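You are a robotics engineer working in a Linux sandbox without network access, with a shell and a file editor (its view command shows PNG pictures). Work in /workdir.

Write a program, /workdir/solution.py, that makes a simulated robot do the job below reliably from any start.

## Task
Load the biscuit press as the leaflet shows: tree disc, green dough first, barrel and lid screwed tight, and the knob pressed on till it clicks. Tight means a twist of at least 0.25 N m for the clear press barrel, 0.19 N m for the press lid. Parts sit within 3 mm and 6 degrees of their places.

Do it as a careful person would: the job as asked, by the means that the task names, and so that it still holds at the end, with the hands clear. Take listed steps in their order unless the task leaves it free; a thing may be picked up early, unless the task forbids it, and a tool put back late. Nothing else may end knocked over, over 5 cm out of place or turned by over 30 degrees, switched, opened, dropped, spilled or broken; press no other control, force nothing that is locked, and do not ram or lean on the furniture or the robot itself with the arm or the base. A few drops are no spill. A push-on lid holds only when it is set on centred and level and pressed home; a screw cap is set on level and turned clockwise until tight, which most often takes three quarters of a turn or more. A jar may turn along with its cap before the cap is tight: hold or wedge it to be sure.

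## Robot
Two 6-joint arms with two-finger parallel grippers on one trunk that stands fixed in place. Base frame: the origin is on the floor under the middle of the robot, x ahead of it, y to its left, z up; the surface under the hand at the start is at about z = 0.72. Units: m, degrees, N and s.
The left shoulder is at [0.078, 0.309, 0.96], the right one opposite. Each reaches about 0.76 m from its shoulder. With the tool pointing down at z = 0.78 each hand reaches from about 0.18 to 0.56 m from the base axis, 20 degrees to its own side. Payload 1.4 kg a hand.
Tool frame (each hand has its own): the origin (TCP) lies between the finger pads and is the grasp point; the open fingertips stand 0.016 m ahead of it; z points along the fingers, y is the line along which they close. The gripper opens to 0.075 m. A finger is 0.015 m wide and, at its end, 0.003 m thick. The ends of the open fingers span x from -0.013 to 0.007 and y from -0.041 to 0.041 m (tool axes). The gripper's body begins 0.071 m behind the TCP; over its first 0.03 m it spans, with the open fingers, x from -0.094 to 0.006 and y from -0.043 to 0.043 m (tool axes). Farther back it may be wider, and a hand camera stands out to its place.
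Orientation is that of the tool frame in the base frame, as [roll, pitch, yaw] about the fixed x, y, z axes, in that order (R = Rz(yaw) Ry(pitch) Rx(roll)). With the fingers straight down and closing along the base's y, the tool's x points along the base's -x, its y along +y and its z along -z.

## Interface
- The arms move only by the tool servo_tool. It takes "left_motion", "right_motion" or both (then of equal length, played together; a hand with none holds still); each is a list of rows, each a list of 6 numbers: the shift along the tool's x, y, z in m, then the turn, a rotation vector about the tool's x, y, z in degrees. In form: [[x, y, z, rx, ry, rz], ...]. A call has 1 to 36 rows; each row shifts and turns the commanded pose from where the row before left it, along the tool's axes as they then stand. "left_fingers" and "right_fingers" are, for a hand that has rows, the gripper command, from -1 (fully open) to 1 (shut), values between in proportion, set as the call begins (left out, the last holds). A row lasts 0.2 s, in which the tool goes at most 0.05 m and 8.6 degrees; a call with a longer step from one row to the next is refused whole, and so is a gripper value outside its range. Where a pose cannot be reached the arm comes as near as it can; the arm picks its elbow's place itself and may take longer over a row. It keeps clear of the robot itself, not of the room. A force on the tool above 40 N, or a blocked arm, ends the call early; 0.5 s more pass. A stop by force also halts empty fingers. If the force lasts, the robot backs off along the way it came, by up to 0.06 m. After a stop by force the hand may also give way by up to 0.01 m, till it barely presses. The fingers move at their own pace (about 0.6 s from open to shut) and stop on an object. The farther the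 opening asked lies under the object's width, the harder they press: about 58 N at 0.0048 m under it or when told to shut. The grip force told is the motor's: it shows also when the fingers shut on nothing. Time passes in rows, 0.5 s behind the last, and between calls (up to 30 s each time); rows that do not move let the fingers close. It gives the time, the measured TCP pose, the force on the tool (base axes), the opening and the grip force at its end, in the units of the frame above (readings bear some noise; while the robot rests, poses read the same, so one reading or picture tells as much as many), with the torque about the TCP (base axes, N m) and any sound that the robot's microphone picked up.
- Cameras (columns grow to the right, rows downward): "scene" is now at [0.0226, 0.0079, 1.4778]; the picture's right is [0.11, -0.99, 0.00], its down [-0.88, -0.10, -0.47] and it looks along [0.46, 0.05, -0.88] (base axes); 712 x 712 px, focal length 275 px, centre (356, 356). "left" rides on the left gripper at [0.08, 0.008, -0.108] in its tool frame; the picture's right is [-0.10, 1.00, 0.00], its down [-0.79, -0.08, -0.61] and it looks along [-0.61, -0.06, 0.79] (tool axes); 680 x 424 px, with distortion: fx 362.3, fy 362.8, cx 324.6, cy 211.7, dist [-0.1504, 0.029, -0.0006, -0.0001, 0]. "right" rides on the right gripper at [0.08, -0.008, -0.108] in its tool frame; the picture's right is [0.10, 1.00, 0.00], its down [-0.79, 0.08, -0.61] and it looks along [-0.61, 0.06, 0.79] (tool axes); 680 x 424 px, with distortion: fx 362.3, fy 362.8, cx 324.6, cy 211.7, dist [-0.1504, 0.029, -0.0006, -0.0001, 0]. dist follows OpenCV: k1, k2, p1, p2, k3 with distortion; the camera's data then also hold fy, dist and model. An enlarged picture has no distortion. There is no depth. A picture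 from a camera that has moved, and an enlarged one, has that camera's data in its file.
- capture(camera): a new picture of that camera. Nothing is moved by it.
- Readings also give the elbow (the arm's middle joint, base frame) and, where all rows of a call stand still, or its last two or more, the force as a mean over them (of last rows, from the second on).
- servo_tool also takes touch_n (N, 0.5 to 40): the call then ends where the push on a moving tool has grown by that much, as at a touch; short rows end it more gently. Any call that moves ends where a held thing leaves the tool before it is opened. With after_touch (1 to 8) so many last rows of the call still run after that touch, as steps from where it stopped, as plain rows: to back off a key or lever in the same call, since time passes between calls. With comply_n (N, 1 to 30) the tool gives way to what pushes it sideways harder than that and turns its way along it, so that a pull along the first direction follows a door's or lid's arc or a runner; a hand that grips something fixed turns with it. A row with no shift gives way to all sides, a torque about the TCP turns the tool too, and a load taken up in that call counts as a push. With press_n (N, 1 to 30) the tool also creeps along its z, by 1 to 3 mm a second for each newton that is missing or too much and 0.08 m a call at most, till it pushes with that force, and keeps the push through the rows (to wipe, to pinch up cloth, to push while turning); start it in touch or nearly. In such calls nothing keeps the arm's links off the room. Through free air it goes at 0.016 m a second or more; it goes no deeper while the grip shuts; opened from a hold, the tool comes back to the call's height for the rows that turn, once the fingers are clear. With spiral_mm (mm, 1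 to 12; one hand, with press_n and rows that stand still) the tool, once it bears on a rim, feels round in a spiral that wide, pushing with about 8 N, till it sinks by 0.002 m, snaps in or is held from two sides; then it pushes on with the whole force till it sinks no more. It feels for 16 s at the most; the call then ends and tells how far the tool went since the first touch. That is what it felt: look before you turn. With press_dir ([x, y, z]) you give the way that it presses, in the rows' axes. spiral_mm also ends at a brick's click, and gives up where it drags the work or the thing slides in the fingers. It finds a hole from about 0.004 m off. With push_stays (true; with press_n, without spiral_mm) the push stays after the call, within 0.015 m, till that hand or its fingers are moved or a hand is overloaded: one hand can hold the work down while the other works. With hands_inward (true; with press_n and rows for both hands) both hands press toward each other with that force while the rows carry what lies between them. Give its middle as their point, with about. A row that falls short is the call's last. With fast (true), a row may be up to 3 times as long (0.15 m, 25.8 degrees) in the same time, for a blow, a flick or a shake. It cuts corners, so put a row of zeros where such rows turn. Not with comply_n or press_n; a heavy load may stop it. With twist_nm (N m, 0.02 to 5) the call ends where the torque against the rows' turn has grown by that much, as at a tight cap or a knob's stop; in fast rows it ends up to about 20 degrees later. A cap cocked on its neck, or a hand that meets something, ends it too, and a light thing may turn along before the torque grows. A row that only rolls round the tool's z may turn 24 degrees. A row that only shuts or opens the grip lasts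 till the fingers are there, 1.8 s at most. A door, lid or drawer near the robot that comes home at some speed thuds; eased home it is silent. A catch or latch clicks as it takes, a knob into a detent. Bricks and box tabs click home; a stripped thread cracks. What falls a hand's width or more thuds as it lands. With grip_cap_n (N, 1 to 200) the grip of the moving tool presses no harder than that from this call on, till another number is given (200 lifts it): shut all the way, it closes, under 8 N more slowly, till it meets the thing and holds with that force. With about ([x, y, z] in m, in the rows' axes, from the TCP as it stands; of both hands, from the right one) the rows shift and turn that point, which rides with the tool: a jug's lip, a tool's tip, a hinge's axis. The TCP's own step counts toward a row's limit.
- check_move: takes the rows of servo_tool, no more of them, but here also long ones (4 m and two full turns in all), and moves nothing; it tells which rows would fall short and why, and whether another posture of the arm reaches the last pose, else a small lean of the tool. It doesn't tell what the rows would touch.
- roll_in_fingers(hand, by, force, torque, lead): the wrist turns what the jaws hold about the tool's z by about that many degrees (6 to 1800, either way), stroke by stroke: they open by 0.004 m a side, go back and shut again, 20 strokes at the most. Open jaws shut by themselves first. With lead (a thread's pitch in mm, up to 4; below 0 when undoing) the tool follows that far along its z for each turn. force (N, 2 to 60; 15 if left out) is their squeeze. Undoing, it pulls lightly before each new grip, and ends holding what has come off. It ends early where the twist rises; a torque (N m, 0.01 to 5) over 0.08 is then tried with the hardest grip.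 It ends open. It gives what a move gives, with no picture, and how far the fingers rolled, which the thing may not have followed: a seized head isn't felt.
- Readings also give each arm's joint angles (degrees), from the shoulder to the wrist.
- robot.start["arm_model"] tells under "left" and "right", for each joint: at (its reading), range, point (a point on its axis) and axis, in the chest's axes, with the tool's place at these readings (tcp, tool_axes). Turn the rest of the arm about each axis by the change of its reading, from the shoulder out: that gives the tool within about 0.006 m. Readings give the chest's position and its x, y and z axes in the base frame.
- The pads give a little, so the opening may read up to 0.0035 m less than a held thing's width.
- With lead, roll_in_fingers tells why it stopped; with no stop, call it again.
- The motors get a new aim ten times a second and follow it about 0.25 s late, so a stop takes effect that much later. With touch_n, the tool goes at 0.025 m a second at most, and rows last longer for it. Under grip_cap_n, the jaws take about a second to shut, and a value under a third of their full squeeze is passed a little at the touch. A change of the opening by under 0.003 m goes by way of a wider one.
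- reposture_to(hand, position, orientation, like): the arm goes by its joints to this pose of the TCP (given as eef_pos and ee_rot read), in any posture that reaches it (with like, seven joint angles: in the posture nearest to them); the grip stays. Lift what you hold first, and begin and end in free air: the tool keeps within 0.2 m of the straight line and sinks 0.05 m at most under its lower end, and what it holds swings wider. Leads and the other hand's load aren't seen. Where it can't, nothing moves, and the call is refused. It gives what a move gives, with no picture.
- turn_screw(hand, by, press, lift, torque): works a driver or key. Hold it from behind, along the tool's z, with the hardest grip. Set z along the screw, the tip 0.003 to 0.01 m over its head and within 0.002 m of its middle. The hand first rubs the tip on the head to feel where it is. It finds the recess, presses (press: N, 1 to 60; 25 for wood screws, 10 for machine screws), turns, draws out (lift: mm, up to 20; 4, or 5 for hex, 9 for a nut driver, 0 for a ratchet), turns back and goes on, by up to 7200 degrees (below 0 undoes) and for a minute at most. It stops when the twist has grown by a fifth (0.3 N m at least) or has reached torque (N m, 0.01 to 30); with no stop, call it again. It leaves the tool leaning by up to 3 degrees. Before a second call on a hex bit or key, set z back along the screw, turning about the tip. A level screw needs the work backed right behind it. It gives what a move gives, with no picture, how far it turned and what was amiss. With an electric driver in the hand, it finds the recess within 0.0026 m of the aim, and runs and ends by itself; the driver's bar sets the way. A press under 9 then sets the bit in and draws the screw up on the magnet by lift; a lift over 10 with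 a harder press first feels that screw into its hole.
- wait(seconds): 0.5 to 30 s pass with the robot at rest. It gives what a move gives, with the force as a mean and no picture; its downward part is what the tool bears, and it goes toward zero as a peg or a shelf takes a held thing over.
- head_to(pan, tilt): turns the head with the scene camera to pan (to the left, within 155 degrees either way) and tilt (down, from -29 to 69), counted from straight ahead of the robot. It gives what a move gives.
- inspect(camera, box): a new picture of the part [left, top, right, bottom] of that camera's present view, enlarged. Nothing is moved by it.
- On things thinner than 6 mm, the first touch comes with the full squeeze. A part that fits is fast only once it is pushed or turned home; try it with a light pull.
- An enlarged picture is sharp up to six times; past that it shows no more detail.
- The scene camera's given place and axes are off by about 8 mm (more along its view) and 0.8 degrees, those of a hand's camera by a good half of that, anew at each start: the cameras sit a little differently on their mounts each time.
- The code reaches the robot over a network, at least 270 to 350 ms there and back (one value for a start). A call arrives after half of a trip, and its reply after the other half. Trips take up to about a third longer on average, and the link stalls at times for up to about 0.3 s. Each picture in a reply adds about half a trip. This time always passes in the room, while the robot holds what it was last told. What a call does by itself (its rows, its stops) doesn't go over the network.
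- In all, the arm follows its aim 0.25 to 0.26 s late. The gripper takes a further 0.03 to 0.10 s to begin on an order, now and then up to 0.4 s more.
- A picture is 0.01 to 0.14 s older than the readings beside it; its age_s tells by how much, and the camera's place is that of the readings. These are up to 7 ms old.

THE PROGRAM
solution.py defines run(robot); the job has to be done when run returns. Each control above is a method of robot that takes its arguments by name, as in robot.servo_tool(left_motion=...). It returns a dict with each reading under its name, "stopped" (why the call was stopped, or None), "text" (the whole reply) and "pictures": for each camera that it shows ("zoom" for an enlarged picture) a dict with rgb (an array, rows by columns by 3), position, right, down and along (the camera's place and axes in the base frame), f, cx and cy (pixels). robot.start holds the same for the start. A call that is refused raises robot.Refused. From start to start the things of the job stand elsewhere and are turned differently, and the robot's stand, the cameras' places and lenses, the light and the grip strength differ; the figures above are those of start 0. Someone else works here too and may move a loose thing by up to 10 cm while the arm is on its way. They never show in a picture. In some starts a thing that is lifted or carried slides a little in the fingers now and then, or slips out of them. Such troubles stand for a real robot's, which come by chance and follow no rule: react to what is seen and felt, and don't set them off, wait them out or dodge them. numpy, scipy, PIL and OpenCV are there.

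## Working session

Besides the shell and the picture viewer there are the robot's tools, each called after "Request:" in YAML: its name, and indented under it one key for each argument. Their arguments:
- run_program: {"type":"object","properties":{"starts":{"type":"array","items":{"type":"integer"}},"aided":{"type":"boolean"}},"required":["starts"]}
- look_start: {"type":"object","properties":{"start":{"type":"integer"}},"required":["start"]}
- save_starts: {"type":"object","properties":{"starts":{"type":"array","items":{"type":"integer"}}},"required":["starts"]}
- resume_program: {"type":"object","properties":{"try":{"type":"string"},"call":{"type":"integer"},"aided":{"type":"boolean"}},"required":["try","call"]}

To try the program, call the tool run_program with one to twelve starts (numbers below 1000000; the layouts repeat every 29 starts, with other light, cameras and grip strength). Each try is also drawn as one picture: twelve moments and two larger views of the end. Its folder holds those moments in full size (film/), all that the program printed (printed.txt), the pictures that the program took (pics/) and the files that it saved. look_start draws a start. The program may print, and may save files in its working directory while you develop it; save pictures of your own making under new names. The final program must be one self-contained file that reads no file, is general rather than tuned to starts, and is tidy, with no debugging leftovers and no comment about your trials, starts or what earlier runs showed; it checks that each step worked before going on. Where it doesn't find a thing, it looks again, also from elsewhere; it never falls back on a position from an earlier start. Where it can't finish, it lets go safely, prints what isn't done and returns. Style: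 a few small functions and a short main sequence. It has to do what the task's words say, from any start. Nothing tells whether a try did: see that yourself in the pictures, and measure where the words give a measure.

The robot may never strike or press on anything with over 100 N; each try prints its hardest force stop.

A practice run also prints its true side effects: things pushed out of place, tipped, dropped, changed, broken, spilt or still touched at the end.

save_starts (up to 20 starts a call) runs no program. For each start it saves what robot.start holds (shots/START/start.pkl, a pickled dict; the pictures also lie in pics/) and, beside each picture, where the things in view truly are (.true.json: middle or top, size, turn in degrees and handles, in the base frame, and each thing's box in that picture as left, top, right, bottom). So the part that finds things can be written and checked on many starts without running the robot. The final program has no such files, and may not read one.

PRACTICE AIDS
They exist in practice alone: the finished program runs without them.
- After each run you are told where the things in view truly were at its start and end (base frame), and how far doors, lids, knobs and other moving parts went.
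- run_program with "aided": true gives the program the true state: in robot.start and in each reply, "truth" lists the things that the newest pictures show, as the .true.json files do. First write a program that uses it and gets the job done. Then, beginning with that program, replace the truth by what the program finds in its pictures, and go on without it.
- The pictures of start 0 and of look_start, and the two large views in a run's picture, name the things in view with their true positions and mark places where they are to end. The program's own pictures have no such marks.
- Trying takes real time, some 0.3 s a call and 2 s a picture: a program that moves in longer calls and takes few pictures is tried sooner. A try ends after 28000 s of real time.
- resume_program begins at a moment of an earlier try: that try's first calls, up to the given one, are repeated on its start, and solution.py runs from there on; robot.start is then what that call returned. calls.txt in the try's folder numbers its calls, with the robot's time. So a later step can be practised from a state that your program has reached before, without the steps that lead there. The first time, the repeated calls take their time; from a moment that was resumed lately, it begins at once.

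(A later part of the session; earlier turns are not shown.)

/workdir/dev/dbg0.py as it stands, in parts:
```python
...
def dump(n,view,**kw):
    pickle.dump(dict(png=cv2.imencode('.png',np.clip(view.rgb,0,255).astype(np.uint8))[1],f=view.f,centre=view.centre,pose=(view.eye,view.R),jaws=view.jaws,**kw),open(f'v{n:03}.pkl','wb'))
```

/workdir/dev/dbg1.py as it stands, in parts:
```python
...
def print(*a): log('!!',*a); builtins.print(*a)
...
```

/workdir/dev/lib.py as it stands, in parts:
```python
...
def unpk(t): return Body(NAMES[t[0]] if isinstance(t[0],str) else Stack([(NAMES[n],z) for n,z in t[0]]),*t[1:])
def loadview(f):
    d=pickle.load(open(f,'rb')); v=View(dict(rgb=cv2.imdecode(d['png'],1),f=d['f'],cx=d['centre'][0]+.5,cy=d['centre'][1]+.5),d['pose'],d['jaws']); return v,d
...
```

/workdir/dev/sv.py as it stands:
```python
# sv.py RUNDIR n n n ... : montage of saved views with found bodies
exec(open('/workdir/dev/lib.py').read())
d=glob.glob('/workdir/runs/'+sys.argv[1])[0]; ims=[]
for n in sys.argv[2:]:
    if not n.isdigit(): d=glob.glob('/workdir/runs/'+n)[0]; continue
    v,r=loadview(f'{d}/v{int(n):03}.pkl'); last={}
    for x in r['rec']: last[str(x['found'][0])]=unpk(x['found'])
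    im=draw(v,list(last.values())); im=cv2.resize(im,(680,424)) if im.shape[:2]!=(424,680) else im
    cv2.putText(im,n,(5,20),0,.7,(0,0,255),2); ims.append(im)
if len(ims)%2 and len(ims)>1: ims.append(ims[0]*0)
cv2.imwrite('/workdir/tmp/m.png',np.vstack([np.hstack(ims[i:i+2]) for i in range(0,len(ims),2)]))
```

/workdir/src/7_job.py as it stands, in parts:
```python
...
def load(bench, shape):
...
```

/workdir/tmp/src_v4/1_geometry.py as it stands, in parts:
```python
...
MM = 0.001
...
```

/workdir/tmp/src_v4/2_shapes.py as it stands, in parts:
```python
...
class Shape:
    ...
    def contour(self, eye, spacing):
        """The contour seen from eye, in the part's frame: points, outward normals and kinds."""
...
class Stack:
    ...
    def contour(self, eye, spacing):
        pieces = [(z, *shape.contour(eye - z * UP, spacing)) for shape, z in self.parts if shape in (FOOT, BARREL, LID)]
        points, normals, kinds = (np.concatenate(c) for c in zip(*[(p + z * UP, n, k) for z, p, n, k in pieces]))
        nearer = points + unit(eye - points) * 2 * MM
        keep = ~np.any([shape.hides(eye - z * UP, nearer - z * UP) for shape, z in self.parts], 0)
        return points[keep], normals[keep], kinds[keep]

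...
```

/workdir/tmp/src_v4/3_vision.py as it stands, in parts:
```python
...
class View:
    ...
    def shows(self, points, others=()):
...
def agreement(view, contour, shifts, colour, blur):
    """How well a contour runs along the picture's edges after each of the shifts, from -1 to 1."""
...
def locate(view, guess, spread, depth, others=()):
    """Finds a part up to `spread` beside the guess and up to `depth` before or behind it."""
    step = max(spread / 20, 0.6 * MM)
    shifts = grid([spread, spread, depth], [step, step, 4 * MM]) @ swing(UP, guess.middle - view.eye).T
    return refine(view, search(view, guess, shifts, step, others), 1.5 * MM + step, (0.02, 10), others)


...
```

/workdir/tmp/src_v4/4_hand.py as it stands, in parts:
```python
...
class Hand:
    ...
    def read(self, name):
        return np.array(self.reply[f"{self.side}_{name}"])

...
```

Request:
run_program:
  starts: [0,7,12,15,16,17,18,30,31,32]
  aided: true

```text
start 0: the program ran to its end; ended at 780 s after 547 calls; force stops 0; side effects: none; picture: runs/042_start0/film.png
truly, at the start (base frame, m): biscuit press foot middle [0.324, -0.14, 0.733], turned 167.0 degrees; tree disc middle [0.372, 0.242, 0.741], turned -126.0 degrees; green dough roll middle [0.544, 0.133, 0.742], turned -103.0 degrees; cream dough roll middle [0.529, 0.413, 0.737], turned -5.0 degrees; press plunger middle [0.479, -0.059, 0.767], turned 107.0 degrees; clear press barrel middle [0.653, 0.164, 0.769], turned -2.0 degrees; press lid middle [0.633, -0.205, 0.728], turned -23.0 degrees; plunger knob middle [0.693, 0.071, 0.733], turned 35.0 degrees; heart disc middle [0.419, 0.307, 0.741], turned -126.0 degrees; disc holder middle [0.372, 0.242, 0.73], turned -36.0 degrees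; star disc middle [0.325, 0.177, 0.741], turned -126.0 degrees; dough board middle [0.556, 0.231, 0.724], turned 3.0 degrees
truly, at the end (base frame, m): biscuit press foot middle [0.318, -0.016, 0.733], turned 64.0 degrees; tree disc middle [0.318, -0.016, 0.735], turned 49.0 degrees; green dough roll middle [0.319, -0.016, 0.754], turned 145.0 degrees; cream dough roll middle [0.316, -0.017, 0.788], turned -144.0 degrees; press plunger middle [0.318, -0.017, 0.852], turned 94.0 degrees; clear press barrel middle [0.318, -0.016, 0.786], turned 52.0 degrees; press lid middle [0.318, -0.016, 0.834], turned 138.0 degrees; plunger knob middle [0.318, -0.017, 0.899], turned -36.0 degrees; heart disc middle [0.419, 0.307, 0.741], turned -126.0 degrees; disc holder middle [0.372, 0.242, 0.73], turned -36.0 degrees; star disc middle [0.325, 0.177, 0.741], turned -126.0 degrees; dough board middle [0.556, 0.231, 0.724], turned 3.0 degrees
load press lid: the press lid is not seen where it should be
done

start 7: the program ran to its end; ended at 767 s after 559 calls; force stops 0; side effects: none; picture: runs/042_start7/film.png
truly, at the start (base frame, m): biscuit press foot middle [0.508, -0.095, 0.733], turned -117.0 degrees; tree disc middle [0.388, 0.111, 0.741], turned -110.0 degrees; green dough roll middle [0.5, -0.206, 0.737], turned 25.0 degrees; cream dough roll middle [0.613, -0.107, 0.737], turned 169.0 degrees; press plunger middle [0.5, -0.295, 0.767], turned 157.0 degrees; clear press barrel middle [0.62, -0.47, 0.769], turned -100.0 degrees; press lid middle [0.384, -0.059, 0.728], turned -173.0 degrees; plunger knob middle [0.392, -0.437, 0.733], turned -161.0 degrees; heart disc middle [0.415, 0.186, 0.741], turned -110.0 degrees; disc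 holder middle [0.388, 0.111, 0.73], turned -20.0 degrees; star disc middle [0.361, 0.035, 0.741], turned -110.0 degrees
truly, at the end (base frame, m): biscuit press foot middle [0.362, -0.187, 0.733], turned 134.0 degrees; tree disc middle [0.362, -0.186, 0.735], turned 117.0 degrees; green dough roll middle [0.36, -0.188, 0.754], turned -40.0 degrees; cream dough roll middle [0.363, -0.188, 0.788], turned 159.0 degrees; press plunger middle [0.362, -0.187, 0.852], turned 155.0 degrees; clear press barrel middle [0.362, -0.187, 0.786], turned 26.0 degrees; press lid middle [0.362, -0.187, 0.834], turned -23.0 degrees; plunger knob middle [0.362, -0.187, 0.899], turned -85.0 degrees; heart disc middle [0.415, 0.186, 0.741], turned -110.0 degrees
done

start 12: the program ran to its end; ended at 755 s after 576 calls; force stops 0; side effects: none; picture: runs/042_start12/film.png
truly, at the start (base frame, m): biscuit press foot middle [0.519, -0.124, 0.733], turned -9.0 degrees; tree disc middle [0.417, 0.333, 0.741], turned -84.0 degrees; green dough roll middle [0.617, 0.285, 0.745], turned -98.0 degrees; cream dough roll middle [0.218, 0.162, 0.737], turned -164.0 degrees; press plunger middle [0.317, 0.193, 0.767], turned 40.0 degrees; clear press barrel middle [0.467, -0.246, 0.769], turned 32.0 degrees; press lid middle [0.523, 0.035, 0.728], turned 111.0 degrees; plunger knob middle [0.369, 0.104, 0.733], turned 15.0 degrees; star disc middle [0.425, 0.253, 0.741], turned -84.0 degrees; disc holder middle [0.417, 0.333, 0.73], turned 6.0 degrees; heart disc middle [0.409, 0.412, 0.741], turned -84.0 degrees; dough board middle [0.602, 0.285, 0.724], turned -21.0 degrees
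truly, at the end (base frame, m): biscuit press foot middle [0.35, -0.067, 0.733], turned -89.0 degrees; tree disc middle [0.351, -0.066, 0.735], turned 44.0 degrees; green dough roll middle [0.351, -0.065, 0.754], turned 161.0 degrees; cream dough roll middle [0.352, -0.067, 0.788], turned -102.0 degrees; press plunger middle [0.351, -0.067, 0.852], turned -25.0 degrees; clear press barrel middle [0.35, -0.067, 0.786], turned 133.0 degrees; press lid middle [0.35, -0.067, 0.834], turned -142.0 degrees; plunger knob middle [0.351, -0.067, 0.899], turned -5.0 degrees; heart disc middle [0.409, 0.412, 0.741], turned -84.0 degrees; disc holder middle [0.417, 0.333, 0.73], turned 6.0 degrees; star disc middle [0.425, 0.253, 0.741], turned -84.0 degrees; icing pen pack middle [0.4, -0.84, 0.75], turned -95.0 degrees; sprinkle tin middle [0.31, -0.88, 0.753], turned -90.0 degrees; dough board middle [0.602, 0.285, 0.724], turned -21.0 degrees; ginger star pack middle [0.495, -0.845, 0.753], turned -86.0 degrees
done

start 15: the program ran to its end; ended at 816 s after 596 calls; force stops 0; side effects: none; picture: runs/042_start15/film.png
truly, at the start (base frame, m): biscuit press foot middle [0.48, 0.144, 0.733], turned -148.0 degrees; tree disc middle [0.278, 0.161, 0.741], turned -61.0 degrees; green dough roll middle [0.412, 0.215, 0.737], turned -75.0 degrees; cream dough roll middle [0.213, 0.34, 0.737], turned 154.0 degrees; press plunger middle [0.607, -0.042, 0.767], turned -93.0 degrees; clear press barrel middle [0.426, 0.071, 0.769], turned 51.0 degrees; press lid middle [0.53, 0.265, 0.728], turned -113.0 degrees; plunger knob middle [0.598, 0.184, 0.733], turned -36.0 degrees; star disc middle [0.317, 0.091, 0.741], turned -61.0 degrees;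 heart disc middle [0.24, 0.231, 0.741], turned -61.0 degrees; disc holder middle [0.278, 0.161, 0.73], turned 29.0 degrees; dough board middle [0.354, 0.368, 0.724], turned 45.0 degrees; leaflet middle [0.623, 0.506, 0.853], turned -47.0 degrees
truly, at the end (base frame, m): biscuit press foot middle [0.365, -0.079, 0.733], turned 47.0 degrees; tree disc middle [0.364, -0.078, 0.735], turned -154.0 degrees; green dough roll middle [0.365, -0.081, 0.754], turned -160.0 degrees; cream dough roll middle [0.367, -0.079, 0.788], turned 150.0 degrees; press plunger middle [0.365, -0.079, 0.852], turned -135.0 degrees; clear press barrel middle [0.365, -0.079, 0.786], turned 94.0 degrees; press lid middle [0.365, -0.079, 0.834], turned -41.0 degrees; plunger knob middle [0.365, -0.079, 0.899], turned -122.0 degrees; dough board middle [0.354, 0.368, 0.724], turned 45.0 degrees; leaflet middle [0.623, 0.506, 0.853], turned -47.0 degrees; heart disc middle [0.24, 0.231, 0.741], turned -61.0 degrees; disc holder middle [0.278, 0.161, 0.73], turned 29.0 degrees
load plunger knob: the left arm was stopped
done

start 16: the program ran to its end; ended at 877 s after 554 calls; force stops 0; side effects: none; picture: runs/042_start16/film.png
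truly, at the start (base frame, m): biscuit press foot middle [0.403, 0.056, 0.733], turned -32.0 degrees; tree disc middle [0.42, 0.419, 0.741], turned -92.0 degrees; green dough roll middle [0.52, 0.229, 0.737], turned 67.0 degrees; cream dough roll middle [0.212, 0.32, 0.737], turned -97.0 degrees; press plunger middle [0.504, -0.046, 0.767], turned 88.0 degrees; clear press barrel middle [0.336, 0.208, 0.769], turned -102.0 degrees; press lid middle [0.583, 0.131, 0.728], turned 134.0 degrees; plunger knob middle [0.439, 0.149, 0.733], turned -179.0 degrees; star disc middle [0.417, 0.339, 0.741], turned -92.0 degrees; disc holder middle [0.42, 0.419, 0.73], turned -2.0 degrees; dough board middle [0.51, 0.41, 0.724], turned 0.0 degrees; heart disc middle [0.423, 0.499, 0.741], turned -92.0 degrees
truly, at the end (base frame, m): biscuit press foot middle [0.336, 0.004, 0.733], turned -142.0 degrees; tree disc middle [0.337, 0.004, 0.735], turned 42.0 degrees; green dough roll middle [0.337, 0.006, 0.754], turned -40.0 degrees; cream dough roll middle [0.336, 0.002, 0.788], turned 93.0 degrees; press plunger middle [0.336, 0.004, 0.852], turned 64.0 degrees; clear press barrel middle [0.336, 0.004, 0.786], turned -57.0 degrees; press lid middle [0.336, 0.004, 0.834], turned -153.0 degrees; plunger knob middle [0.336, 0.004, 0.899], turned 140.0 degrees; heart disc middle [0.423, 0.499, 0.741], turned -92.0 degrees; disc holder middle [0.42, 0.419, 0.73], turned -2.0 degrees; star disc middle [0.417, 0.339, 0.741], turned -92.0 degrees; dough board middle [0.51, 0.41, 0.724], turned 0.0 degrees; icing pen pack middle [0.4, -0.74, 0.75], turned -95.0 degrees; sprinkle tin middle [0.31, -0.78, 0.753], turned -90.0 degrees; ginger star pack middle [0.495, -0.745, 0.753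], turned -86.0 degrees; red pizza box inner wall middle [0.41, -0.856, 0.741], turned to -0.0 degrees (shut 90.0, open 0.0)
truly, parts that move: red pizza box inner wall turns from 90 (shut) to 0 (open) degrees: -0 at the start, -0 to -0 on the way, -0 at the end
done

start 17: the program ran to its end; ended at 761 s after 552 calls; force stops 0; side effects: none; picture: runs/042_start17/film.png
truly, at the start (base frame, m): biscuit press foot middle [0.339, -0.074, 0.733], turned 114.0 degrees; tree disc middle [0.362, 0.112, 0.741], turned -88.0 degrees; green dough roll middle [0.591, 0.33, 0.737], turned -99.0 degrees; cream dough roll middle [0.544, 0.235, 0.745], turned 83.0 degrees; press plunger middle [0.609, -0.127, 0.767], turned -174.0 degrees; clear press barrel middle [0.53, -0.107, 0.769], turned 108.0 degrees; press lid middle [0.486, -0.25, 0.728], turned -139.0 degrees; plunger knob middle [0.469, 0.024, 0.733], turned 121.0 degrees; heart disc middle [0.359, 0.192, 0.741], turned -88.0 degrees; disc holder middle [0.362, 0.112, 0.73], turned 2.0 degrees; star disc middle [0.366, 0.032, 0.741], turned -88.0 degrees; dough board middle [0.534, 0.191, 0.724], turned 24.0 degrees
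truly, at the end (base frame, m): biscuit press foot middle [0.371, -0.107, 0.733], turned -51.0 degrees; tree disc middle [0.372, -0.107, 0.735], turned 178.0 degrees; green dough roll middle [0.372, -0.107, 0.754], turned 144.0 degrees; cream dough roll middle [0.372, -0.109, 0.788], turned -20.0 degrees; press plunger middle [0.372, -0.107, 0.852], turned -176.0 degrees; clear press barrel middle [0.371, -0.107, 0.786], turned -176.0 degrees; press lid middle [0.371, -0.107, 0.834], turned 26.0 degrees; plunger knob middle [0.372, -0.107, 0.899], turned 169.0 degrees; heart disc middle [0.359, 0.192, 0.741], turned -88.0 degrees
set_out press foot: the press foot is not seen where it should be
done

start 18: the program ran to its end; ended at 896 s after 573 calls; force stops 0; side effects: none; picture: runs/042_start18/film.png
truly, at the start (base frame, m): biscuit press foot middle [0.498, -0.321, 0.733], turned -38.0 degrees; tree disc middle [0.334, 0.107, 0.741], turned -121.0 degrees; green dough roll middle [0.324, 0.339, 0.737], turned 20.0 degrees; cream dough roll middle [0.51, 0.028, 0.737], turned 146.0 degrees; press plunger middle [0.454, -0.13, 0.767], turned 6.0 degrees; clear press barrel middle [0.622, -0.259, 0.769], turned -165.0 degrees; press lid middle [0.34, -0.126, 0.728], turned 52.0 degrees; plunger knob middle [0.557, -0.117, 0.733], turned 29.0 degrees; star disc middle [0.293, 0.039, 0.741], turned -121.0 degrees; disc holder middle [0.334, 0.107, 0.73], turned -31.0 degrees; heart disc middle [0.376, 0.176, 0.741], turned -121.0 degrees; dough board middle [0.51, 0.21, 0.724], turned 0.0 degrees
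truly, at the end (base frame, m): biscuit press foot middle [0.327, -0.048, 0.733], turned -116.0 degrees; tree disc middle [0.327, -0.048, 0.735], turned 137.0 degrees; green dough roll middle [0.327, -0.047, 0.754], turned -94.0 degrees; cream dough roll middle [0.328, -0.047, 0.788], turned 72.0 degrees; press plunger middle [0.327, -0.048, 0.852], turned -19.0 degrees; clear press barrel middle [0.327, -0.048, 0.786], turned -40.0 degrees; press lid middle [0.327, -0.048, 0.834], turned -139.0 degrees; plunger knob middle [0.327, -0.048, 0.899], turned 68.0 degrees; heart disc middle [0.375, 0.176, 0.741], turned -121.0 degrees; dough board middle [0.51, 0.21, 0.724], turned 0.0 degrees
load press lid: the press lid is not seen where it should be
done

start 30: the program ran to its end; ended at 747 s after 535 calls; force stops 0; side effects: none; picture: runs/042_start30/film.png
truly, at the start (base frame, m): biscuit press foot middle [0.413, 0.009, 0.733], turned -49.0 degrees; tree disc middle [0.365, 0.343, 0.741], turned -101.0 degrees; green dough roll middle [0.68, 0.175, 0.737], turned -79.0 degrees; cream dough roll middle [0.695, 0.377, 0.737], turned 17.0 degrees; press plunger middle [0.506, 0.097, 0.767], turned 123.0 degrees; clear press barrel middle [0.536, -0.056, 0.769], turned -134.0 degrees; press lid middle [0.47, 0.177, 0.728], turned 81.0 degrees; plunger knob middle [0.274, -0.21, 0.733], turned 170.0 degrees; star disc middle [0.349, 0.265, 0.741], turned -101.0 degrees; disc holder middle [0.365, 0.343, 0.73], turned -11.0 degrees; heart disc middle [0.381, 0.422, 0.741], turned -101.0 degrees; dough board middle [0.56, 0.31, 0.724], turned 0.0 degrees
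truly, at the end (base frame, m): biscuit press foot middle [0.333, 0.032, 0.733], turned -140.0 degrees; tree disc middle [0.333, 0.032, 0.735], turned 54.0 degrees; green dough roll middle [0.333, 0.034, 0.754], turned 169.0 degrees; cream dough roll middle [0.332, 0.031, 0.788], turned -126.0 degrees; press plunger middle [0.333, 0.032, 0.852], turned 20.0 degrees; clear press barrel middle [0.333, 0.032, 0.786], turned -76.0 degrees; press lid middle [0.333, 0.032, 0.834], turned 149.0 degrees; plunger knob middle [0.333, 0.032, 0.899], turned 170.0 degrees; heart disc middle [0.381, 0.422, 0.741], turned -101.0 degrees; disc holder middle [0.365, 0.343, 0.73], turned -11.0 degrees; star disc middle [0.349, 0.265, 0.741], turned -101.0 degrees; dough board middle [0.56, 0.31, 0.724], turned 0.0 degrees; icing pen pack middle [0.45, -0.84, 0.75], turned -95.0 degrees; sprinkle tin middle [0.36, -0.88, 0.753], turned -90.0 degrees
done

start 31: the program ran to its end; ended at 853 s after 614 calls; force stops 0; side effects: none; picture: runs/042_start31/film.png
truly, at the start (base frame, m): biscuit press foot middle [0.473, 0.039, 0.733], turned 33.0 degrees; tree disc middle [0.508, 0.219, 0.741], turned -89.0 degrees; green dough roll middle [0.385, 0.173, 0.737], turned 141.0 degrees; cream dough roll middle [0.703, -0.068, 0.737], turned 10.0 degrees; press plunger middle [0.57, -0.088, 0.767], turned -177.0 degrees; clear press barrel middle [0.702, 0.193, 0.769], turned 52.0 degrees; press lid middle [0.531, -0.163, 0.728], turned 143.0 degrees; plunger knob middle [0.625, -0.189, 0.733], turned -12.0 degrees; heart disc middle [0.506, 0.299, 0.741], turned -89.0 degrees; star disc middle [0.51, 0.139, 0.741], turned -89.0 degrees; disc holder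 middle [0.508, 0.219, 0.73], turned 1.0 degrees
truly, at the end (base frame, m): biscuit press foot middle [0.344, 0.026, 0.733], turned -77.0 degrees; tree disc middle [0.344, 0.028, 0.735], turned -161.0 degrees; green dough roll middle [0.345, 0.027, 0.754], turned 57.0 degrees; cream dough roll middle [0.343, 0.027, 0.788], turned 59.0 degrees; press plunger middle [0.344, 0.026, 0.852], turned 162.0 degrees; clear press barrel middle [0.344, 0.026, 0.786], turned 123.0 degrees; press lid middle [0.344, 0.026, 0.834], turned -62.0 degrees; plunger knob middle [0.344, 0.026, 0.899], turned 59.0 degrees; heart disc middle [0.506, 0.299, 0.741], turned -89.0 degrees; disc holder middle [0.508, 0.219, 0.73], turned 1.0 degrees
load press lid: the press lid is not where it was
done

start 32: the program ran to its end; ended at 714 s after 533 calls; force stops 0; side effects: none; picture: runs/042_start32/film.png
truly, at the start (base frame, m): biscuit press foot middle [0.343, 0.131, 0.733], turned -151.0 degrees; tree disc middle [0.316, 0.344, 0.741], turned -119.0 degrees; green dough roll middle [0.484, 0.151, 0.737], turned 41.0 degrees; cream dough roll middle [0.493, 0.088, 0.737], turned -12.0 degrees; press plunger middle [0.628, 0.193, 0.767], turned 85.0 degrees; clear press barrel middle [0.524, 0.025, 0.769], turned -89.0 degrees; press lid middle [0.581, -0.196, 0.728], turned 151.0 degrees; plunger knob middle [0.451, -0.123, 0.733], turned 80.0 degrees; star disc middle [0.277, 0.274, 0.741], turned -119.0 degrees; disc holder middle [0.316, 0.344, 0.73], turned -29.0 degrees; heart disc middle [0.354, 0.415, 0.741], turned -119.0 degrees; dough board middle [0.51, 0.31, 0.724], turned 0.0 degrees
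truly, at the end (base frame, m): biscuit press foot middle [0.346, 0.013, 0.733], turned 88.0 degrees; tree disc middle [0.346, 0.013, 0.735], turned 46.0 degrees; green dough roll middle [0.346, 0.013, 0.754], turned 15.0 degrees; cream dough roll middle [0.346, 0.012, 0.788], turned -84.0 degrees; press plunger middle [0.346, 0.013, 0.852], turned -20.0 degrees; clear press barrel middle [0.346, 0.013, 0.786], turned -12.0 degrees; press lid middle [0.346, 0.013, 0.834], turned -26.0 degrees; plunger knob middle [0.346, 0.013, 0.899], turned 119.0 degrees; heart disc middle [0.354, 0.415, 0.741], turned -119.0 degrees; disc holder middle [0.316, 0.344, 0.73], turned -29.0 degrees; star disc middle [0.277, 0.274, 0.741], turned -119.0 degrees; dough board middle [0.51, 0.31, 0.724], turned 0.0 degrees; icing pen pack middle [0.4, -0.84, 0.75], turned -95.0 degrees; sprinkle tin middle [0.31, -0.88, 0.753], turned -90.0 degrees; ginger star pack middle [0.495, -0.845, 0.753], turned -86.0 degrees
done
```

```bash
cd /workdir; python3 dev/sm.py 042 900; grep -n -B14 -A6 "arm was stopped" runs/042_start15/log.txt | cut -c1-260
```

```text
042_start0 | foo r15down | tre l15 x2 z13.6 | bar l35down | bar l15 x3 z21.3 | T z20.9 z21.1 z19.5 z18.1 z16.7 [55 51] z16.6 | gre l25 x4 z16. | cre l15 x3 z50. | plu r15 x3 z83.4 | lid 
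   !!@352 the lid is not seen where it should be | lid r15 x7 z109.7 | T z109.9 z109.8 z108.3 z107. [36] z105.4 [51 44] z105.3 | kno l45 x4 z165.3(-0.5,-2.3,t0.5,m0.81) 
   !!@547 !! done real 1179 cpu 84
042_start7 | foo r15down | tre r20 x3 z13. | bar r35down | bar r5 x3 z20.7 | T z20.6 z20.9 z19.4 z17.9 z16.4 [57 50] z16.3 | gre r10 x3 z16. | cre r35 x4 z50. | plu r15 x4 z85.1 | lid r15 x7 z109.4 | T z109.9 z109.7 z108.2 z106.6 [33] z105.1 [54 56] z105.2 | kno r10 x4 z165. 
   !!@559 !! done real 1099 cpu 70
042_start12 | foo r15down | tre l15 x4 z12.8(0.4,-1.5,t0.4,m1.0) | bar r15 x3 z20.8 | T z20.5 z20.7 z19.3 z17.8 z16.3 [51 53] z16.2 | gre l25 x3 z16. | cre l20down | cre l15 x10 z50. | plu l15 x4 z82.6(1.4,-1.2,t0.7,m0.91) | lid l15 x8 z109.5 | T z109.8 z109.5 z108. z106.6 [31] z105.1 [50 59] z105. | kno l15 x5 z165.3 
   !!@576 !! done real 1113 cpu 69
042_start15 | foo l10down | tre l15 x2 z13.7(-0.3,-1.7,t1.2,m0.98) | bar l15 x4 z21. | T z20.6 z20.7 z19.2 z17.7 z16.3 [45 43] z16.2 | gre l15 x4 z16. | cre l25down | cre r5 x3 z50. | plu r40down | plu r10 x5 z85. | lid l20 x8 z109.5 | T z109.8 z109.2 z107.7 z106.3 [39] z104.8 [38 52] z104.8 | kno l20 <553:stopped in row 9 (left hand): the held thing left the tool; the commanded pos> 
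   !!@553 the left arm was stopped | kno l25 x4 z165.3 
   !!@596 !! done real 1195 cpu 69
042_start16 | foo l15down | tre l15 x4 z13.2 | bar l15 x4 z21. | T z20.9 z21. z19.5 z18.1 z16.5 [48 59] z16.4 | gre l15 x3 z16. | cre l25down | cre l15 x4 z50. | plu r15 x3 z85.5 | lid l20 x8 z109.6 | T z110.2 z109.7 z108.2 z106.6 [38] z105.1 [43 50] z105.2 | kno l15 x5 z165.4 
   !!@554 !! done real 1460 cpu 226
042_start17 | foo 
   !!@18 the foot is not seen where it should be | foo r15down | tre l25 x6 z13.3 | bar r15 x3 z20.8 | T z20.4 z20.6 z19.1 z17.8 z16.3 [40 52] z16.1 | gre l25 x4 z16. | cre l25 x3 z50. | plu r30 x4 z84.4 | lid r15 x8 z109.6 | T z109.9 z109.4 z108. z106.5 [36] z105. [54 51] z105. | kno r20 x3 z165.6 
   !!@552 !! done real 1129 cpu 70
042_start18 | foo r30down | tre l15 x2 z13.1 | bar r30down | bar r15 x4 z21.1 | T z20.7(0.,0.,t0.3,m0.52) z21.(0.,0.,t0.3,m0.48) z19.7(-0.,0.,t0.3,m0.49) z18.1(-0.,0.1,t0.3,m0.48) z16.7(-0.1,0.1,t0.3,m0.47) [41 35] z16.5(-0.,0.1,t0.3,m0.46) [47 63] z16.6(-0.,0.1,t0.3,m0.48) | gre l15 x3 z16. | cre l20 x3 z50. | plu r15 x3 z84.2 | lid 
   !!@371 the lid is not seen where it should be | lid r15 x8 z109.7 | T z109.9 z109.9 z108.7 z106.9 [31] z105.5 [37 43] z105.3 | kno r15 x3 z165.3 
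   !!@573 !! done real 1400 cpu 155
042_start30 | foo r15down | tre l15 x2 z13.3 | bar r30down | bar r15 x3 z20.7 | T z20.8 z20.9 z19.4 z17.9 z16.4 [52 52] z16.3 | gre l45 x3 z16. | cre l45 x4 z50. | plu l15 x4 z85.5 | lid l15 x7 z109.6 | T z109.9 z109.5 z107.8 z106.5 z104.9 [45 45] z104.9 | kno r15 x3 z165.2 
   !!@535 !! done real 1116 cpu 61
042_start31 | foo l15down | tre l15 x3 z12.8(0.4,-1.3,t0.1,m0.99) | bar l50down | bar l15 x3 z20.8 | T z20.5 z20.7 z19.2 z17.8 z16.3 [43 44] z16.1 | gre l15 x3 z16. | plu r25down | cre r50down | cre r15 x3 z50. | plu r15 x3 z84.4 | lid 
   !!@395 the lid is not where it was | lid r30 x12 z109.3 | T z109.9 z109.3 z107.9 z106.4 [31] z104.9 [56 50] z104.9 | kno r25 x4 z165.3 
   !!@614 !! done real 1267 cpu 82
042_start32 | foo l15down | tre l15 x2 z12.9 | bar l25down | bar l15 x3 z20.8 | T z20.5 z20.7 z19.1 z17.7 z16.3 [44 49] z16.1 | gre l15 x3 z16. | cre l15 x3 z50. | plu l30 x6 z83.9 | lid r20 x10 z109.6 | T z109.8 z109.6 z107.9 z106.6 [28] z105.2 [43 53] z104.9 | kno r15 x4 z165.3 
   !!@533 !! done real 1088 cpu 65
541-== fetch plunger knob
542-#541 t741.9 l [582. 181.7 938.8] F[-3 0 -1] T[-0.03, 0.0, -0.01] w67.9 g0 {'left_fingers': -0.8133333333333335} 
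543-#543 t744.6 l [591. 177. 802.5] F[-2 0 1] T[-0.01, 0.01, -0.03] w67.9 g0 
544-   see@544 plunger knob [589.8 180.5 720.8] a[0.4 -0.1] m0.97 d [5.9 1.4 -3.2]
545-   see@544 plunger knob [589.8 180.5 720.8] a[0.4 -0.1] m0.97 d [0. -0. -0.]
546-   drift [-11.2 -13.9 4.1] -> [-5.4 -12.7 0.8] offs [0. 0. 0. 2.2 -0.5 0.8]
547-   GRIP l 20 s55
548-#546 t747.1 l [594.8 179.3 789.2] F[-5 2 0] T[0.02, 0.03, -0.03] w67.9 g0 
549-   see@547 plunger knob [589.8 182.4 721.7] a[0.3 0.1] m0.99 d [-0. 2.1 0.9]
550-#549 t750.2 l [599.1 181.5 751.2] F[1 -1 0] T[0.02, 0.05, -0.01] w67.9 g0 
551-#550 t751.4 l [597.6 182.6 749.1] F[1 0 1] T[-0.01, 0.04, 0.0] w67.9 g0 
552-#551 t753.1 l [595.9 183. 745.2] F[0 0 0] T[0.01, 0.01, -0.04] w36.5 g52 {'left_fingers': 1.0} |knob [597, 184, 733] y-36.0 t0
553-== put_in 
554-#553 t756.1 l [542.7 119.4 864.4] F[-3 2 -1] T[-0.07, 0.03, -0.02] w0.0 g40 stopped in row 9 (left hand): the held thing left the tool; the commanded pose is now the measured one |knob [593, 185, 733] y-39.0 t0
555:!! load plunger knob: the left arm was stopped
556-#554 t757.4 l [543.2 119.9 864.4] F[-1 0 -1] T[0.02, 0.01, -0.02] w14.9 g0 {'left_fingers': 0.6} 
557-#556 t761.7 l [316.1 519.4 966.3] F[2 2 1] T[-0.02, -0.03, -0.07] w74.9 g0 {'left_fingers': -1.0} 
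558-   survey@559 star149 heart143 foot152 knob139
559-   GRIP l 25 s53
560-== fetch plunger knob
561-#561 t770.5 l [586.1 188.8 891.] F[-6 2 -2] T[0.03, -0.02, 0.03] w67.9 g0 {'left_fingers': -0.8133333333333335} 
```

```bash
cd /workdir; grep -h "survey@\|view[0-9]@" runs/042_start16/log.txt | head -8;  grep -h "survey@\|view[0-9]@" runs/042_start18/log.txt | head -12; for d in runs/042*; do echo -n "${d#*_} "; grep "see@" $d/log.txt | sed 's/.*see@\([0-9]*\) \([a-z]*\).* m\([0-9.]*\) .*/\3 \2@\1/' | sort -n | head -5 | tr '\n' ' '; grep DOUGH $d/log.txt | tr -d '\n'; echo; done
```

```text
   survey@11 foot141 tree132 green123 plunger119 lid144 knob138 star149 heart141
   survey@36 tree132 green127 plunger120 lid144 knob138 star149 heart141 foot144 cream156
   view1@87
   survey@87 green127 plunger121 lid144 knob139 star149 heart140 foot123 cream99 barrel134
   survey@123 green128 plunger125 lid143 knob138 star149 heart143 foot136 cream156
   survey@226 green128 plunger124 lid144 knob137 star149 heart142 foot141 cream156
   survey@259 plunger123 lid144 knob137 star149 heart141 foot138 cream155
   view1@287
   survey@11 foot151 tree127 barrel161 green134 cream141 plunger132 lid145 knob136 star145 heart143
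   survey@36 tree124 barrel160 green133 cream143 plunger133 lid145 knob136 star147 heart143 foot142
   survey@72 barrel160 green134 cream143 plunger133 lid145 knob136 star148 heart146 foot122
   survey@95 green133 cream144 plunger132 lid145 knob135 star148 heart146 foot122 barrel150
   survey@131 green133 cream142 plunger133 lid145 knob135 star146 heart146 foot143
   survey@259 green135 cream141 plunger132 lid144 knob135 star145 heart147 foot145
   survey@296 cream143 plunger132 lid145 knob136 star145 heart147 foot137
   survey@333 plunger132 lid145 knob135 star146 heart146 foot134
   survey@369 lid144 knob136 star145 heart147 foot133
   survey@377 lid145 knob135 star145 heart146 foot134
   survey@430 knob135 star145 heart146 foot148
   survey@540 knob135 star146 heart146 foot153
start0 0.08 lid@353 0.15 lid@353 0.53 press@326 0.54 press@330 0.55 foot@405    DOUGH 1.0   DOUGH 0.9
start12 0.59 foot@434 0.60 tree@42 0.64 press@359 0.66 press@366 0.67 press@372    DOUGH 0.84   DOUGH 0.93
start15 0.61 foot@435 0.64 press@356 0.65 press@375 0.67 press@112 0.67 press@364    DOUGH 1.0   DOUGH 1.0
start16 0.53 press@335 0.56 press@340 0.57 foot@406 0.62 press@373 0.66 foot@101    DOUGH 0.96   DOUGH 0.92
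start17 0.27 foot@19 0.56 press@534 0.57 press@542 0.62 press@545 0.63 press@352    DOUGH 0.93   DOUGH 0.72
start18 0.40 lid@372 0.41 lid@372 0.46 barrel@235 0.47 barrel@216 0.48 barrel@140    DOUGH 0.9   DOUGH 0.81
start30 0.60 foot@402 0.62 press@107 0.65 press@368 0.66 press@327 0.66 press@331    DOUGH 0.96   DOUGH 0.92
start31 0.37 lid@395 0.53 lid@395 0.56 press@370 0.57 press@379 0.60 foot@472    DOUGH 0.87   DOUGH 0.72
start32 0.61 foot@392 0.64 press@350 0.65 press@526 0.65 press@531 0.66 press@356    DOUGH 0.67   DOUGH 0.94
start7 0.59 press@340 0.59 press@343 0.60 press@357 0.61 press@346 0.64 press@316    DOUGH 0.73   DOUGH 0.27   DOUGH 0.69
```

```bash
cd /workdir; grep -h "survey@\|view[0-9]@" runs/042_start16/log.txt | tail -12; grep -B6 "DOUGH 0.27" runs/042_start7/log.txt | cut -c1-150; python3 dev/sv.py 042_start18 235 216 042_start31 395 042_start18 372
```

```text
   survey@36 tree132 green127 plunger120 lid144 knob138 star149 heart141 foot144 cream156
   view1@87
   survey@87 green127 plunger121 lid144 knob139 star149 heart140 foot123 cream99 barrel134
   survey@123 green128 plunger125 lid143 knob138 star149 heart143 foot136 cream156
   survey@226 green128 plunger124 lid144 knob137 star149 heart142 foot141 cream156
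   survey@259 plunger123 lid144 knob137 star149 heart141 foot138 cream155
   view1@287
   survey@287 plunger123 lid144 knob137 star149 heart142 foot138 cream145
   survey@320 plunger126 lid144 knob139 star149 heart139 foot133
   survey@353 lid144 knob139 star149 heart140 foot134
   survey@403 knob139 star149 heart140 foot151
   survey@509 knob139 star149 heart139 foot145
   see@309 cream dough roll [385.7 -184.6 818.9] a[0.5 -0.2] m1.00 d [0.1 0. -0.]
   see@309 press [386.7 -184.1 718.4] a[0.4 -0.] m0.68 d [-0.6 0. -0.]
   OFF [-1. 0.2 100.5] tilt 0.3
#310 t422.0 r [372.5 -191.1 854.] F[0 0 0] T[0.0, 0.02, -0.02] w34.4 g60 
#311 t423.4 r [372.6 -191.1 853.9] F[0 0 0] T[-0.02, 0.05, -0.01] w74.5 g0 {'right_fingers': -1.0} |green [371, -187, 754] y13.0 t0 |cream [372, -184,
   see@312 press [386.8 -184.1 718.4] a[0.4 -0.] m0.74 d [0.1 0. 0.]
   DOUGH 0.27
```

View /workdir/tmp/m.png

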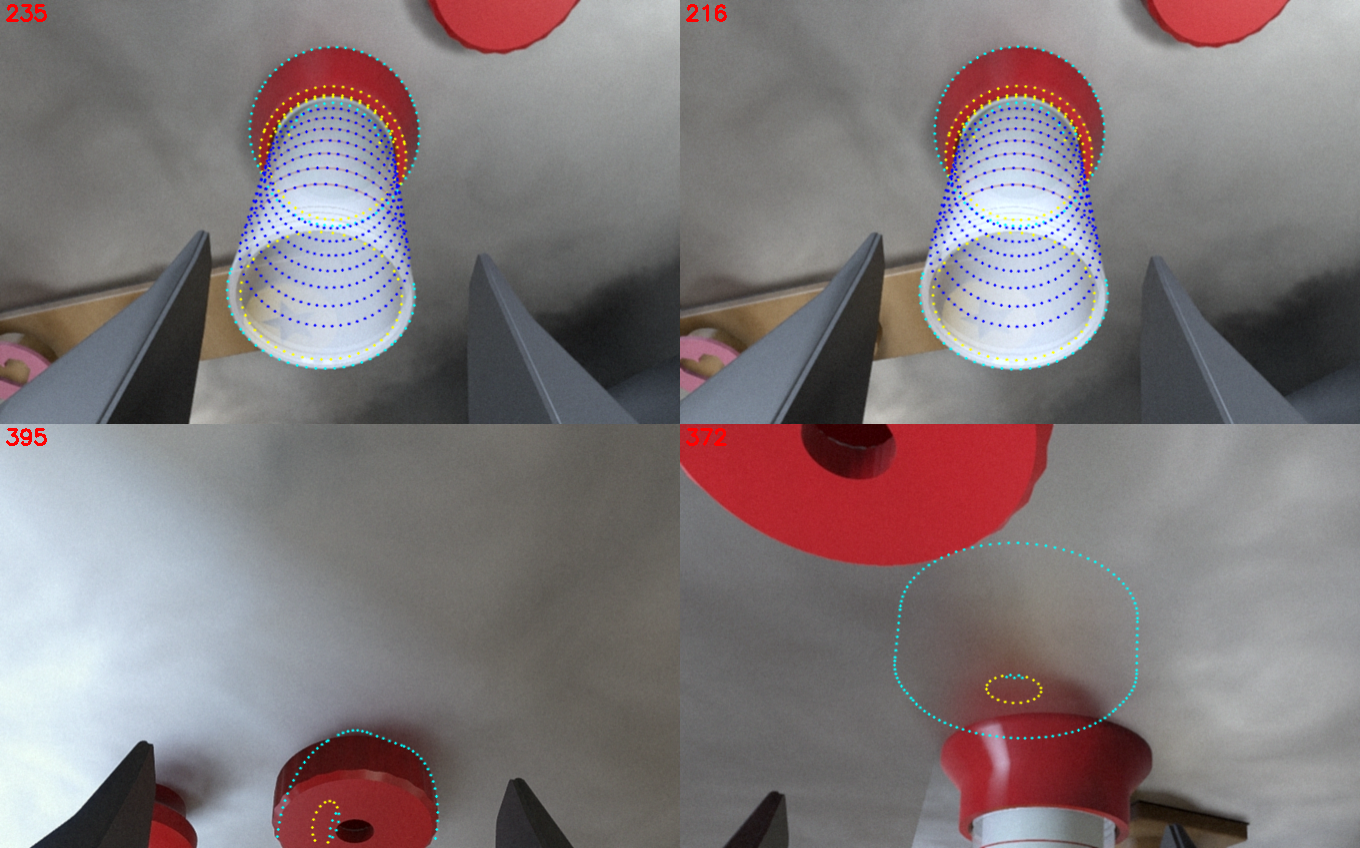

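```bash
cd /workdir; cat > dev/t25.py <<'E'
exec(open('/workdir/dev/lib.py').read())
def agree(v,b,others):
    c=b.contour(v.eye,1.5*MM); k=v.shows(c[0],others)
    return agreement(v,[x[k] for x in c],np.zeros((1,3)),None,0.5)[0] if k.sum()>10 else 0
out=[]; rng=np.random.default_rng(0)
for d in sorted(glob.glob('runs/03[45]*')+glob.glob('runs/042*'))[int(sys.argv[1])::2]:
    for i,f in enumerate(sorted(glob.glob(d+'/v*.pkl'))):
        v,r=loadview(f)
        for x in r['rec']:
            if 'guess' not in x: continue
            b=unpk(x['found']); o=[unpk(t) for t in x['others']]
            out.append((f[5:],b.shape.name,1,b.match,agree(v,b,o)))
            if i%15==0:
                g=b._replace(base=b.base+v.R[:,0]*rng.choice([-1,1])*(b.shape.radius*1.3+.02)); g=locate(v,g,.008,.004,o)
                out.append((f[5:],b.shape.name,0,g.match,agree(v,g,o)))
pickle.dump(out,open(f'tmp/ag{sys.argv[1]}.pkl','wb'))
E
(python3 dev/t25.py 0 & python3 dev/t25.py 1; wait); cat > dev/t26.py <<'E'
import pickle,numpy as np
o=pickle.load(open('tmp/ag0.pkl','rb'))+pickle.load(open('tmp/ag1.pkl','rb'))
for n in sorted({x[1] for x in o}):
    t=[x for x in o if x[1]==n and x[2]]; f=[x for x in o if x[1]==n and not x[2]]
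    print(n,len(t),'true m',np.percentile([x[3] for x in t],[1,5,50]).round(2),'a',np.percentile([x[4] for x in t],[1,5,50]).round(2),'| false',len(f),'m',np.percentile([x[3] for x in f] or [0],[50,90,100]).round(2),'a',np.percentile([x[4] for x in f] or [0],[50,90,100]).round(2))
    print('    ',[(x[0][:-4].replace('_start',':'),round(float(x[3]),2),round(float(x[4]),2)) for x in sorted(t,key=lambda x:x[4])[:7]])
E
python3 dev/t26.py
```

```text
cream dough roll 200 true m [0.69 0.77 0.9 ] a [0.61 0.64 0.84] | false 21 m [0.29 0.46 0.49] a [0.12 0.33 0.48]
     [('034:6/v340', 0.88, 0.59), ('034:6/v343', 0.92, 0.61), ('035:9/v427', 0.89, 0.61), ('034:6/v359', 0.8, 0.61), ('034:6/v356', 0.71, 0.62), ('034:1/v385', 0.81, 0.62), ('042:15/v306', 0.88, 0.63)]
green dough roll 184 true m [0.65 0.68 0.91] a [0.35 0.38 0.82] | false 9 m [0.27 0.53 0.6 ] a [0.16 0.21 0.33]
     [('034:6/v294', 0.67, 0.34), ('034:6/v301', 0.7, 0.35), ('034:6/v248', 0.65, 0.35), ('034:6/v268', 0.7, 0.35), ('034:6/v320', 0.66, 0.35), ('034:6/v250', 0.69, 0.36), ('034:6/v283', 0.72, 0.37)]
plunger knob 197 true m [0.74 0.85 0.97] a [0.74 0.79 0.87] | false 10 m [0.33 0.45 0.49] a [-0.02  0.14  0.26]
     [('035:10/v520', 0.8, 0.67), ('042:15/v588', 0.88, 0.73), ('042:15/v585', 0.87, 0.74), ('042:15/v577', 0.88, 0.75), ('042:15/v583', 0.88, 0.75), ('042:15/v594', 0.94, 0.77), ('042:18/v566', 0.9, 0.78)]
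press 1424 true m [0.55 0.59 0.73] a [0.5  0.56 0.7 ] | false 84 m [0.11 0.25 0.36] a [0.05 0.11 0.2 ]
     [('034:6/v246', 0.74, 0.42), ('034:5/v298', 0.45, 0.43), ('035:11/v320', 0.56, 0.45), ('035:13/v295', 0.66, 0.45), ('035:9/v340', 0.65, 0.45), ('035:11/v332', 0.57, 0.46), ('035:9/v337', 0.64, 0.47)]
press barrel 422 true m [0.48 0.62 0.74] a [0.43 0.5  0.63] | false 30 m [0.1  0.17 0.18] a [0.09 0.11 0.2 ]
     [('042:18/v191', 0.48, 0.42), ('042:18/v235', 0.46, 0.42), ('042:18/v140', 0.48, 0.42), ('042:18/v216', 0.47, 0.42), ('042:18/v252', 0.48, 0.43), ('042:18/v166', 0.49, 0.43), ('042:18/v137', 0.52, 0.45)]
press foot 309 true m [0.57 0.6  0.74] a [0.5  0.53 0.68] | false 13 m [0.19 0.28 0.33] a [0.07 0.09 0.11]
     [('042:17/v019', 0.27, 0.05), ('035:11/v317', 0.68, 0.49), ('034:1/v525', 0.58, 0.5), ('035:13/v412', 0.64, 0.5), ('042:0/v341', 0.62, 0.5), ('042:18/v435', 0.59, 0.5), ('042:7/v357', 0.67, 0.51)]
press lid 437 true m [0.4  0.75 0.83] a [0.16 0.82 0.9 ] | false 31 m [0.19 0.4  0.5 ] a [0.05 0.12 0.23]
     [('042:0/v353', 0.08, -0.03), ('042:18/v372', 0.4, 0.05), ('042:18/v372', 0.41, 0.05), ('042:0/v353', 0.15, 0.06), ('042:31/v395', 0.37, 0.1), ('035:9/v483', 0.52, 0.28), ('035:14/v381', 0.38, 0.43)]
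press plunger 230 true m [0.72 0.8  0.91] a [0.67 0.72 0.81] | false 10 m [0.2  0.34 0.4 ] a [0.06 0.11 0.2 ]
     [('035:13/v356', 0.82, 0.61), ('042:31/v387', 0.71, 0.63), ('035:13/v351', 0.87, 0.67), ('034:4/v347', 0.76, 0.67), ('034:3/v330', 0.89, 0.68), ('035:11/v346', 0.87, 0.68), ('034:3/v339', 0.85, 0.68)]
tree disc 171 true m [0.88 0.91 0.99] a [0.46 0.61 0.92] | false 1 m [0.4 0.4 0.4] a [0.23 0.23 0.23]
     [('034:3/v040', 1.0, 0.4), ('035:9/v041', 1.0, 0.46), ('034:3/v037', 1.0, 0.46), ('042:12/v042', 0.6, 0.58), ('042:7/v047', 1.0, 0.59), ('035:7/v039', 1.0, 0.59), ('042:32/v038', 1.0, 0.61)]
```

```bash
cd /workdir; cat dev/xdrop.py dev/dr.py; grep -h -B3 "left the tool" runs/0[23]*/log.txt | cut -c1-230 | grep -v "^==" | tail -24
```

```text
def upright(bench,shape):
    if bench.holder: return set_down(bench,bench.holder)
    if shape not in bench.parts: raise Trouble('not found')
    log('   PART',sb(bench.parts[shape]),SPY.truth[pk(bench.parts[shape])[0]])
    if bench.parts[shape].axis[2]>.98: return True
    move(bench,shape)
def drop(bench,shape):
    goal=on_axis(bench.press,shape,FITS[shape].mouth)
    grip=best_grip(bench,bench.hands,[goal])
    if grip.score<0:
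        move(bench,shape); return False
    fetch(bench,grip,[goal]); hand=grip.hand
    spot_=bench.free_spots(shape,hand)[0]; rng=np.random.default_rng(SPY.n)
    for _ in range(200):
        R=facing(rng.uniform(-180,180),rng.uniform(-60,60)); ax=R@hand.held.axis
        p=spot_+UP*.09-R@hand.held.middle
        if hand.leeway(joints(hand.sign,p,R))>8 and angle(ax,UP)>(20 if shape is DISC else 40 if shape in (BARREL,PLUNGER) else 62) and clearance(p[None],R[None],hand_hull(WIDEST),bench.posts())[0][0]>.02: break
    travel(hand,(p,R),bench.posts()); hand.held=None; hand.fingers(WIDEST); log('== DROPPED',shape.name)
    return True
def persist(bench, step, shape, n=4):
    for _ in range(n):
        try:
            bench.survey(shape)
            if step(bench, shape): return True
        except (Trouble, bench.robot.Refused) as trouble:
            print(f"{step.__name__} {shape.name}: {trouble}")
            if 'not found' in str(trouble): break
    return False
def _run(robot):
    bench=Bench(robot); persist(bench,set_out,FOOT)
    rng=np.random.default_rng(int(abs(robot.start['left_eef_pos'][0])*1e4))
    S=[BARREL,GREEN_ROLL,PLUNGER,LID,KNOB,CREAM_ROLL]
    for i in rng.permutation(6):
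        if persist(bench,drop,S[i]): log('!! RESULT',S[i].name,persist(bench,upright,S[i]))
    if persist(bench,drop,DISC): log('!! RESULT disc',bool(persist(bench,load,DISC)))
import re,sys,glob
for d in sorted(glob.glob('/workdir/runs/'+sys.argv[1]+'*'),key=lambda d:int(d.split('start')[1])):
    print(d[-8:],end=''); on=False; last=0
    for l in open(d+'/log.txt'):
        l=l.strip().replace('press ','').replace(' dough roll','').replace('plunger knob','knob').replace(' disc','')
        m=re.match(r'#(\d+)|survey@(\d+)',l); last=(m[1] or m[2]) if m else last
        if l.startswith('== DROPPED'): on=True; print('\n  ',l[11:],end=': ')
        elif not on: continue
        elif l.startswith('PART'):
            m=re.match(r'PART \w+ \[.*?\] a\[(.*?)\] m(\S+) \(\[(.*?)\], \S+, (\S+)\)',l); a=[float(x) for x in m[1].split()]
            print(f"@{last} t{(a[0]**2+a[1]**2)**.5:.0f}/{m[4]} m{m[2]}",end=' ')
        elif l.startswith('GRIP'): print(''.join(l.split()[1:]),end=' ')
        elif l.startswith('== fetch'): print('<'+l[9:12]+'>',end=' ')
        elif l.startswith('view'): print(l,end=' ')
        elif l.startswith('survey') and '!!' in l: print(' '.join(re.findall(r'\w+!!',l)),end=' ')
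        elif l.startswith('!! RESULT'): print(l.split()[-1],end=''); on=False
        elif l.startswith('!!'): print('!!',l.split(':')[-1][:50],end=' ')
    print()
#103 t170.3 l [301.4 492. 988.7] F[0 0 -1] T[0.02, -0.02, 0.05] w46.0 g54 |barrel [279, 483, 950] y105.0 t48
#104 t171.4 l [298.3 489.6 981.4] F[2 2 0] T[0.0, -0.01, 0.03] w46.0 g54 |barrel [276, 479, 942] y105.0 t49
#108 head_to |barrel [275, 479, 942] y105.0 t49
#115 t202.6 l [337.8 327.9 993.] F[0 0 0] T[-0.03, 0.03, 0.07] w0.0 g43 heard: thud stopped in row 12 (left hand): the held thing left the tool; the commanded pose is now the measured one |barrel [235, 312, 744] y-95.0 t90
--
#361 t496.6 r [461.4 -432.7 743.3] F[1 -2 0] T[0.03, 0.04, 0.04] w74.9 g0 
#362 t498.3 r [462.1 -434.2 743.] F[0 0 0] T[-0.01, -0.04, 0.03] w54.6 g54 {'right_fingers': 1.0} |lid [464, -433, 729] y17.0 t0
#364 t501.9 r [453.3 -239.8 877.1] F[-1 -1 0] T[0.11, 0.01, 0.02] w0.0 g38 stopped in row 13 (right hand): the held thing left the tool; the commanded pose is now the measured one |lid [445, -315, 728] y35.0 t0
--
#340 t464.9 r [497.6 -294.6 780.9] F[0 0 0] T[-0.02, 0.0, -0.02] w41.7 g0 
#341 t466.6 r [497.6 -294.1 780.7] F[1 0 0] T[0.01, 0.0, 0.02] w10.6 g60 {'right_fingers': 1.0} |plunger [500, -294, 767] y157.0 t0
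#343 t469.6 r [473.6 -293.3 873.6] F[0 0 0] T[0.01, 0.05, 0.04] w0.0 g46 stopped in row 9 (right hand): the held thing left the tool; the commanded pose is now the measured one |plunger [420, -280, 732] y49.0 t100
--
   see@154 green dough roll [394.3 177.7 716.7] a[-0.3 -0.6] m0.94 d [0. -0.3 0.2]
#156 t286.5 l [382.2 174.4 753.9] F[1 0 0] T[0.01, 0.03, 0.0] w66.9 g0 
#157 t287.9 l [382.2 175. 753.] F[0 -1 2] T[0.03, -0.02, 0.02] w34.6 g56 {'left_fingers': 1.0} |green [385, 173, 737] y140.0 t0
#159 t291.3 l [382.6 219.3 813.9] F[-1 1 0] T[0.01, -0.01, -0.01] w0.0 g38 stopped in row 11 (left hand): the held thing left the tool; the commanded pose is now the measured one |green [364, 194, 737] y124.0 t0
```

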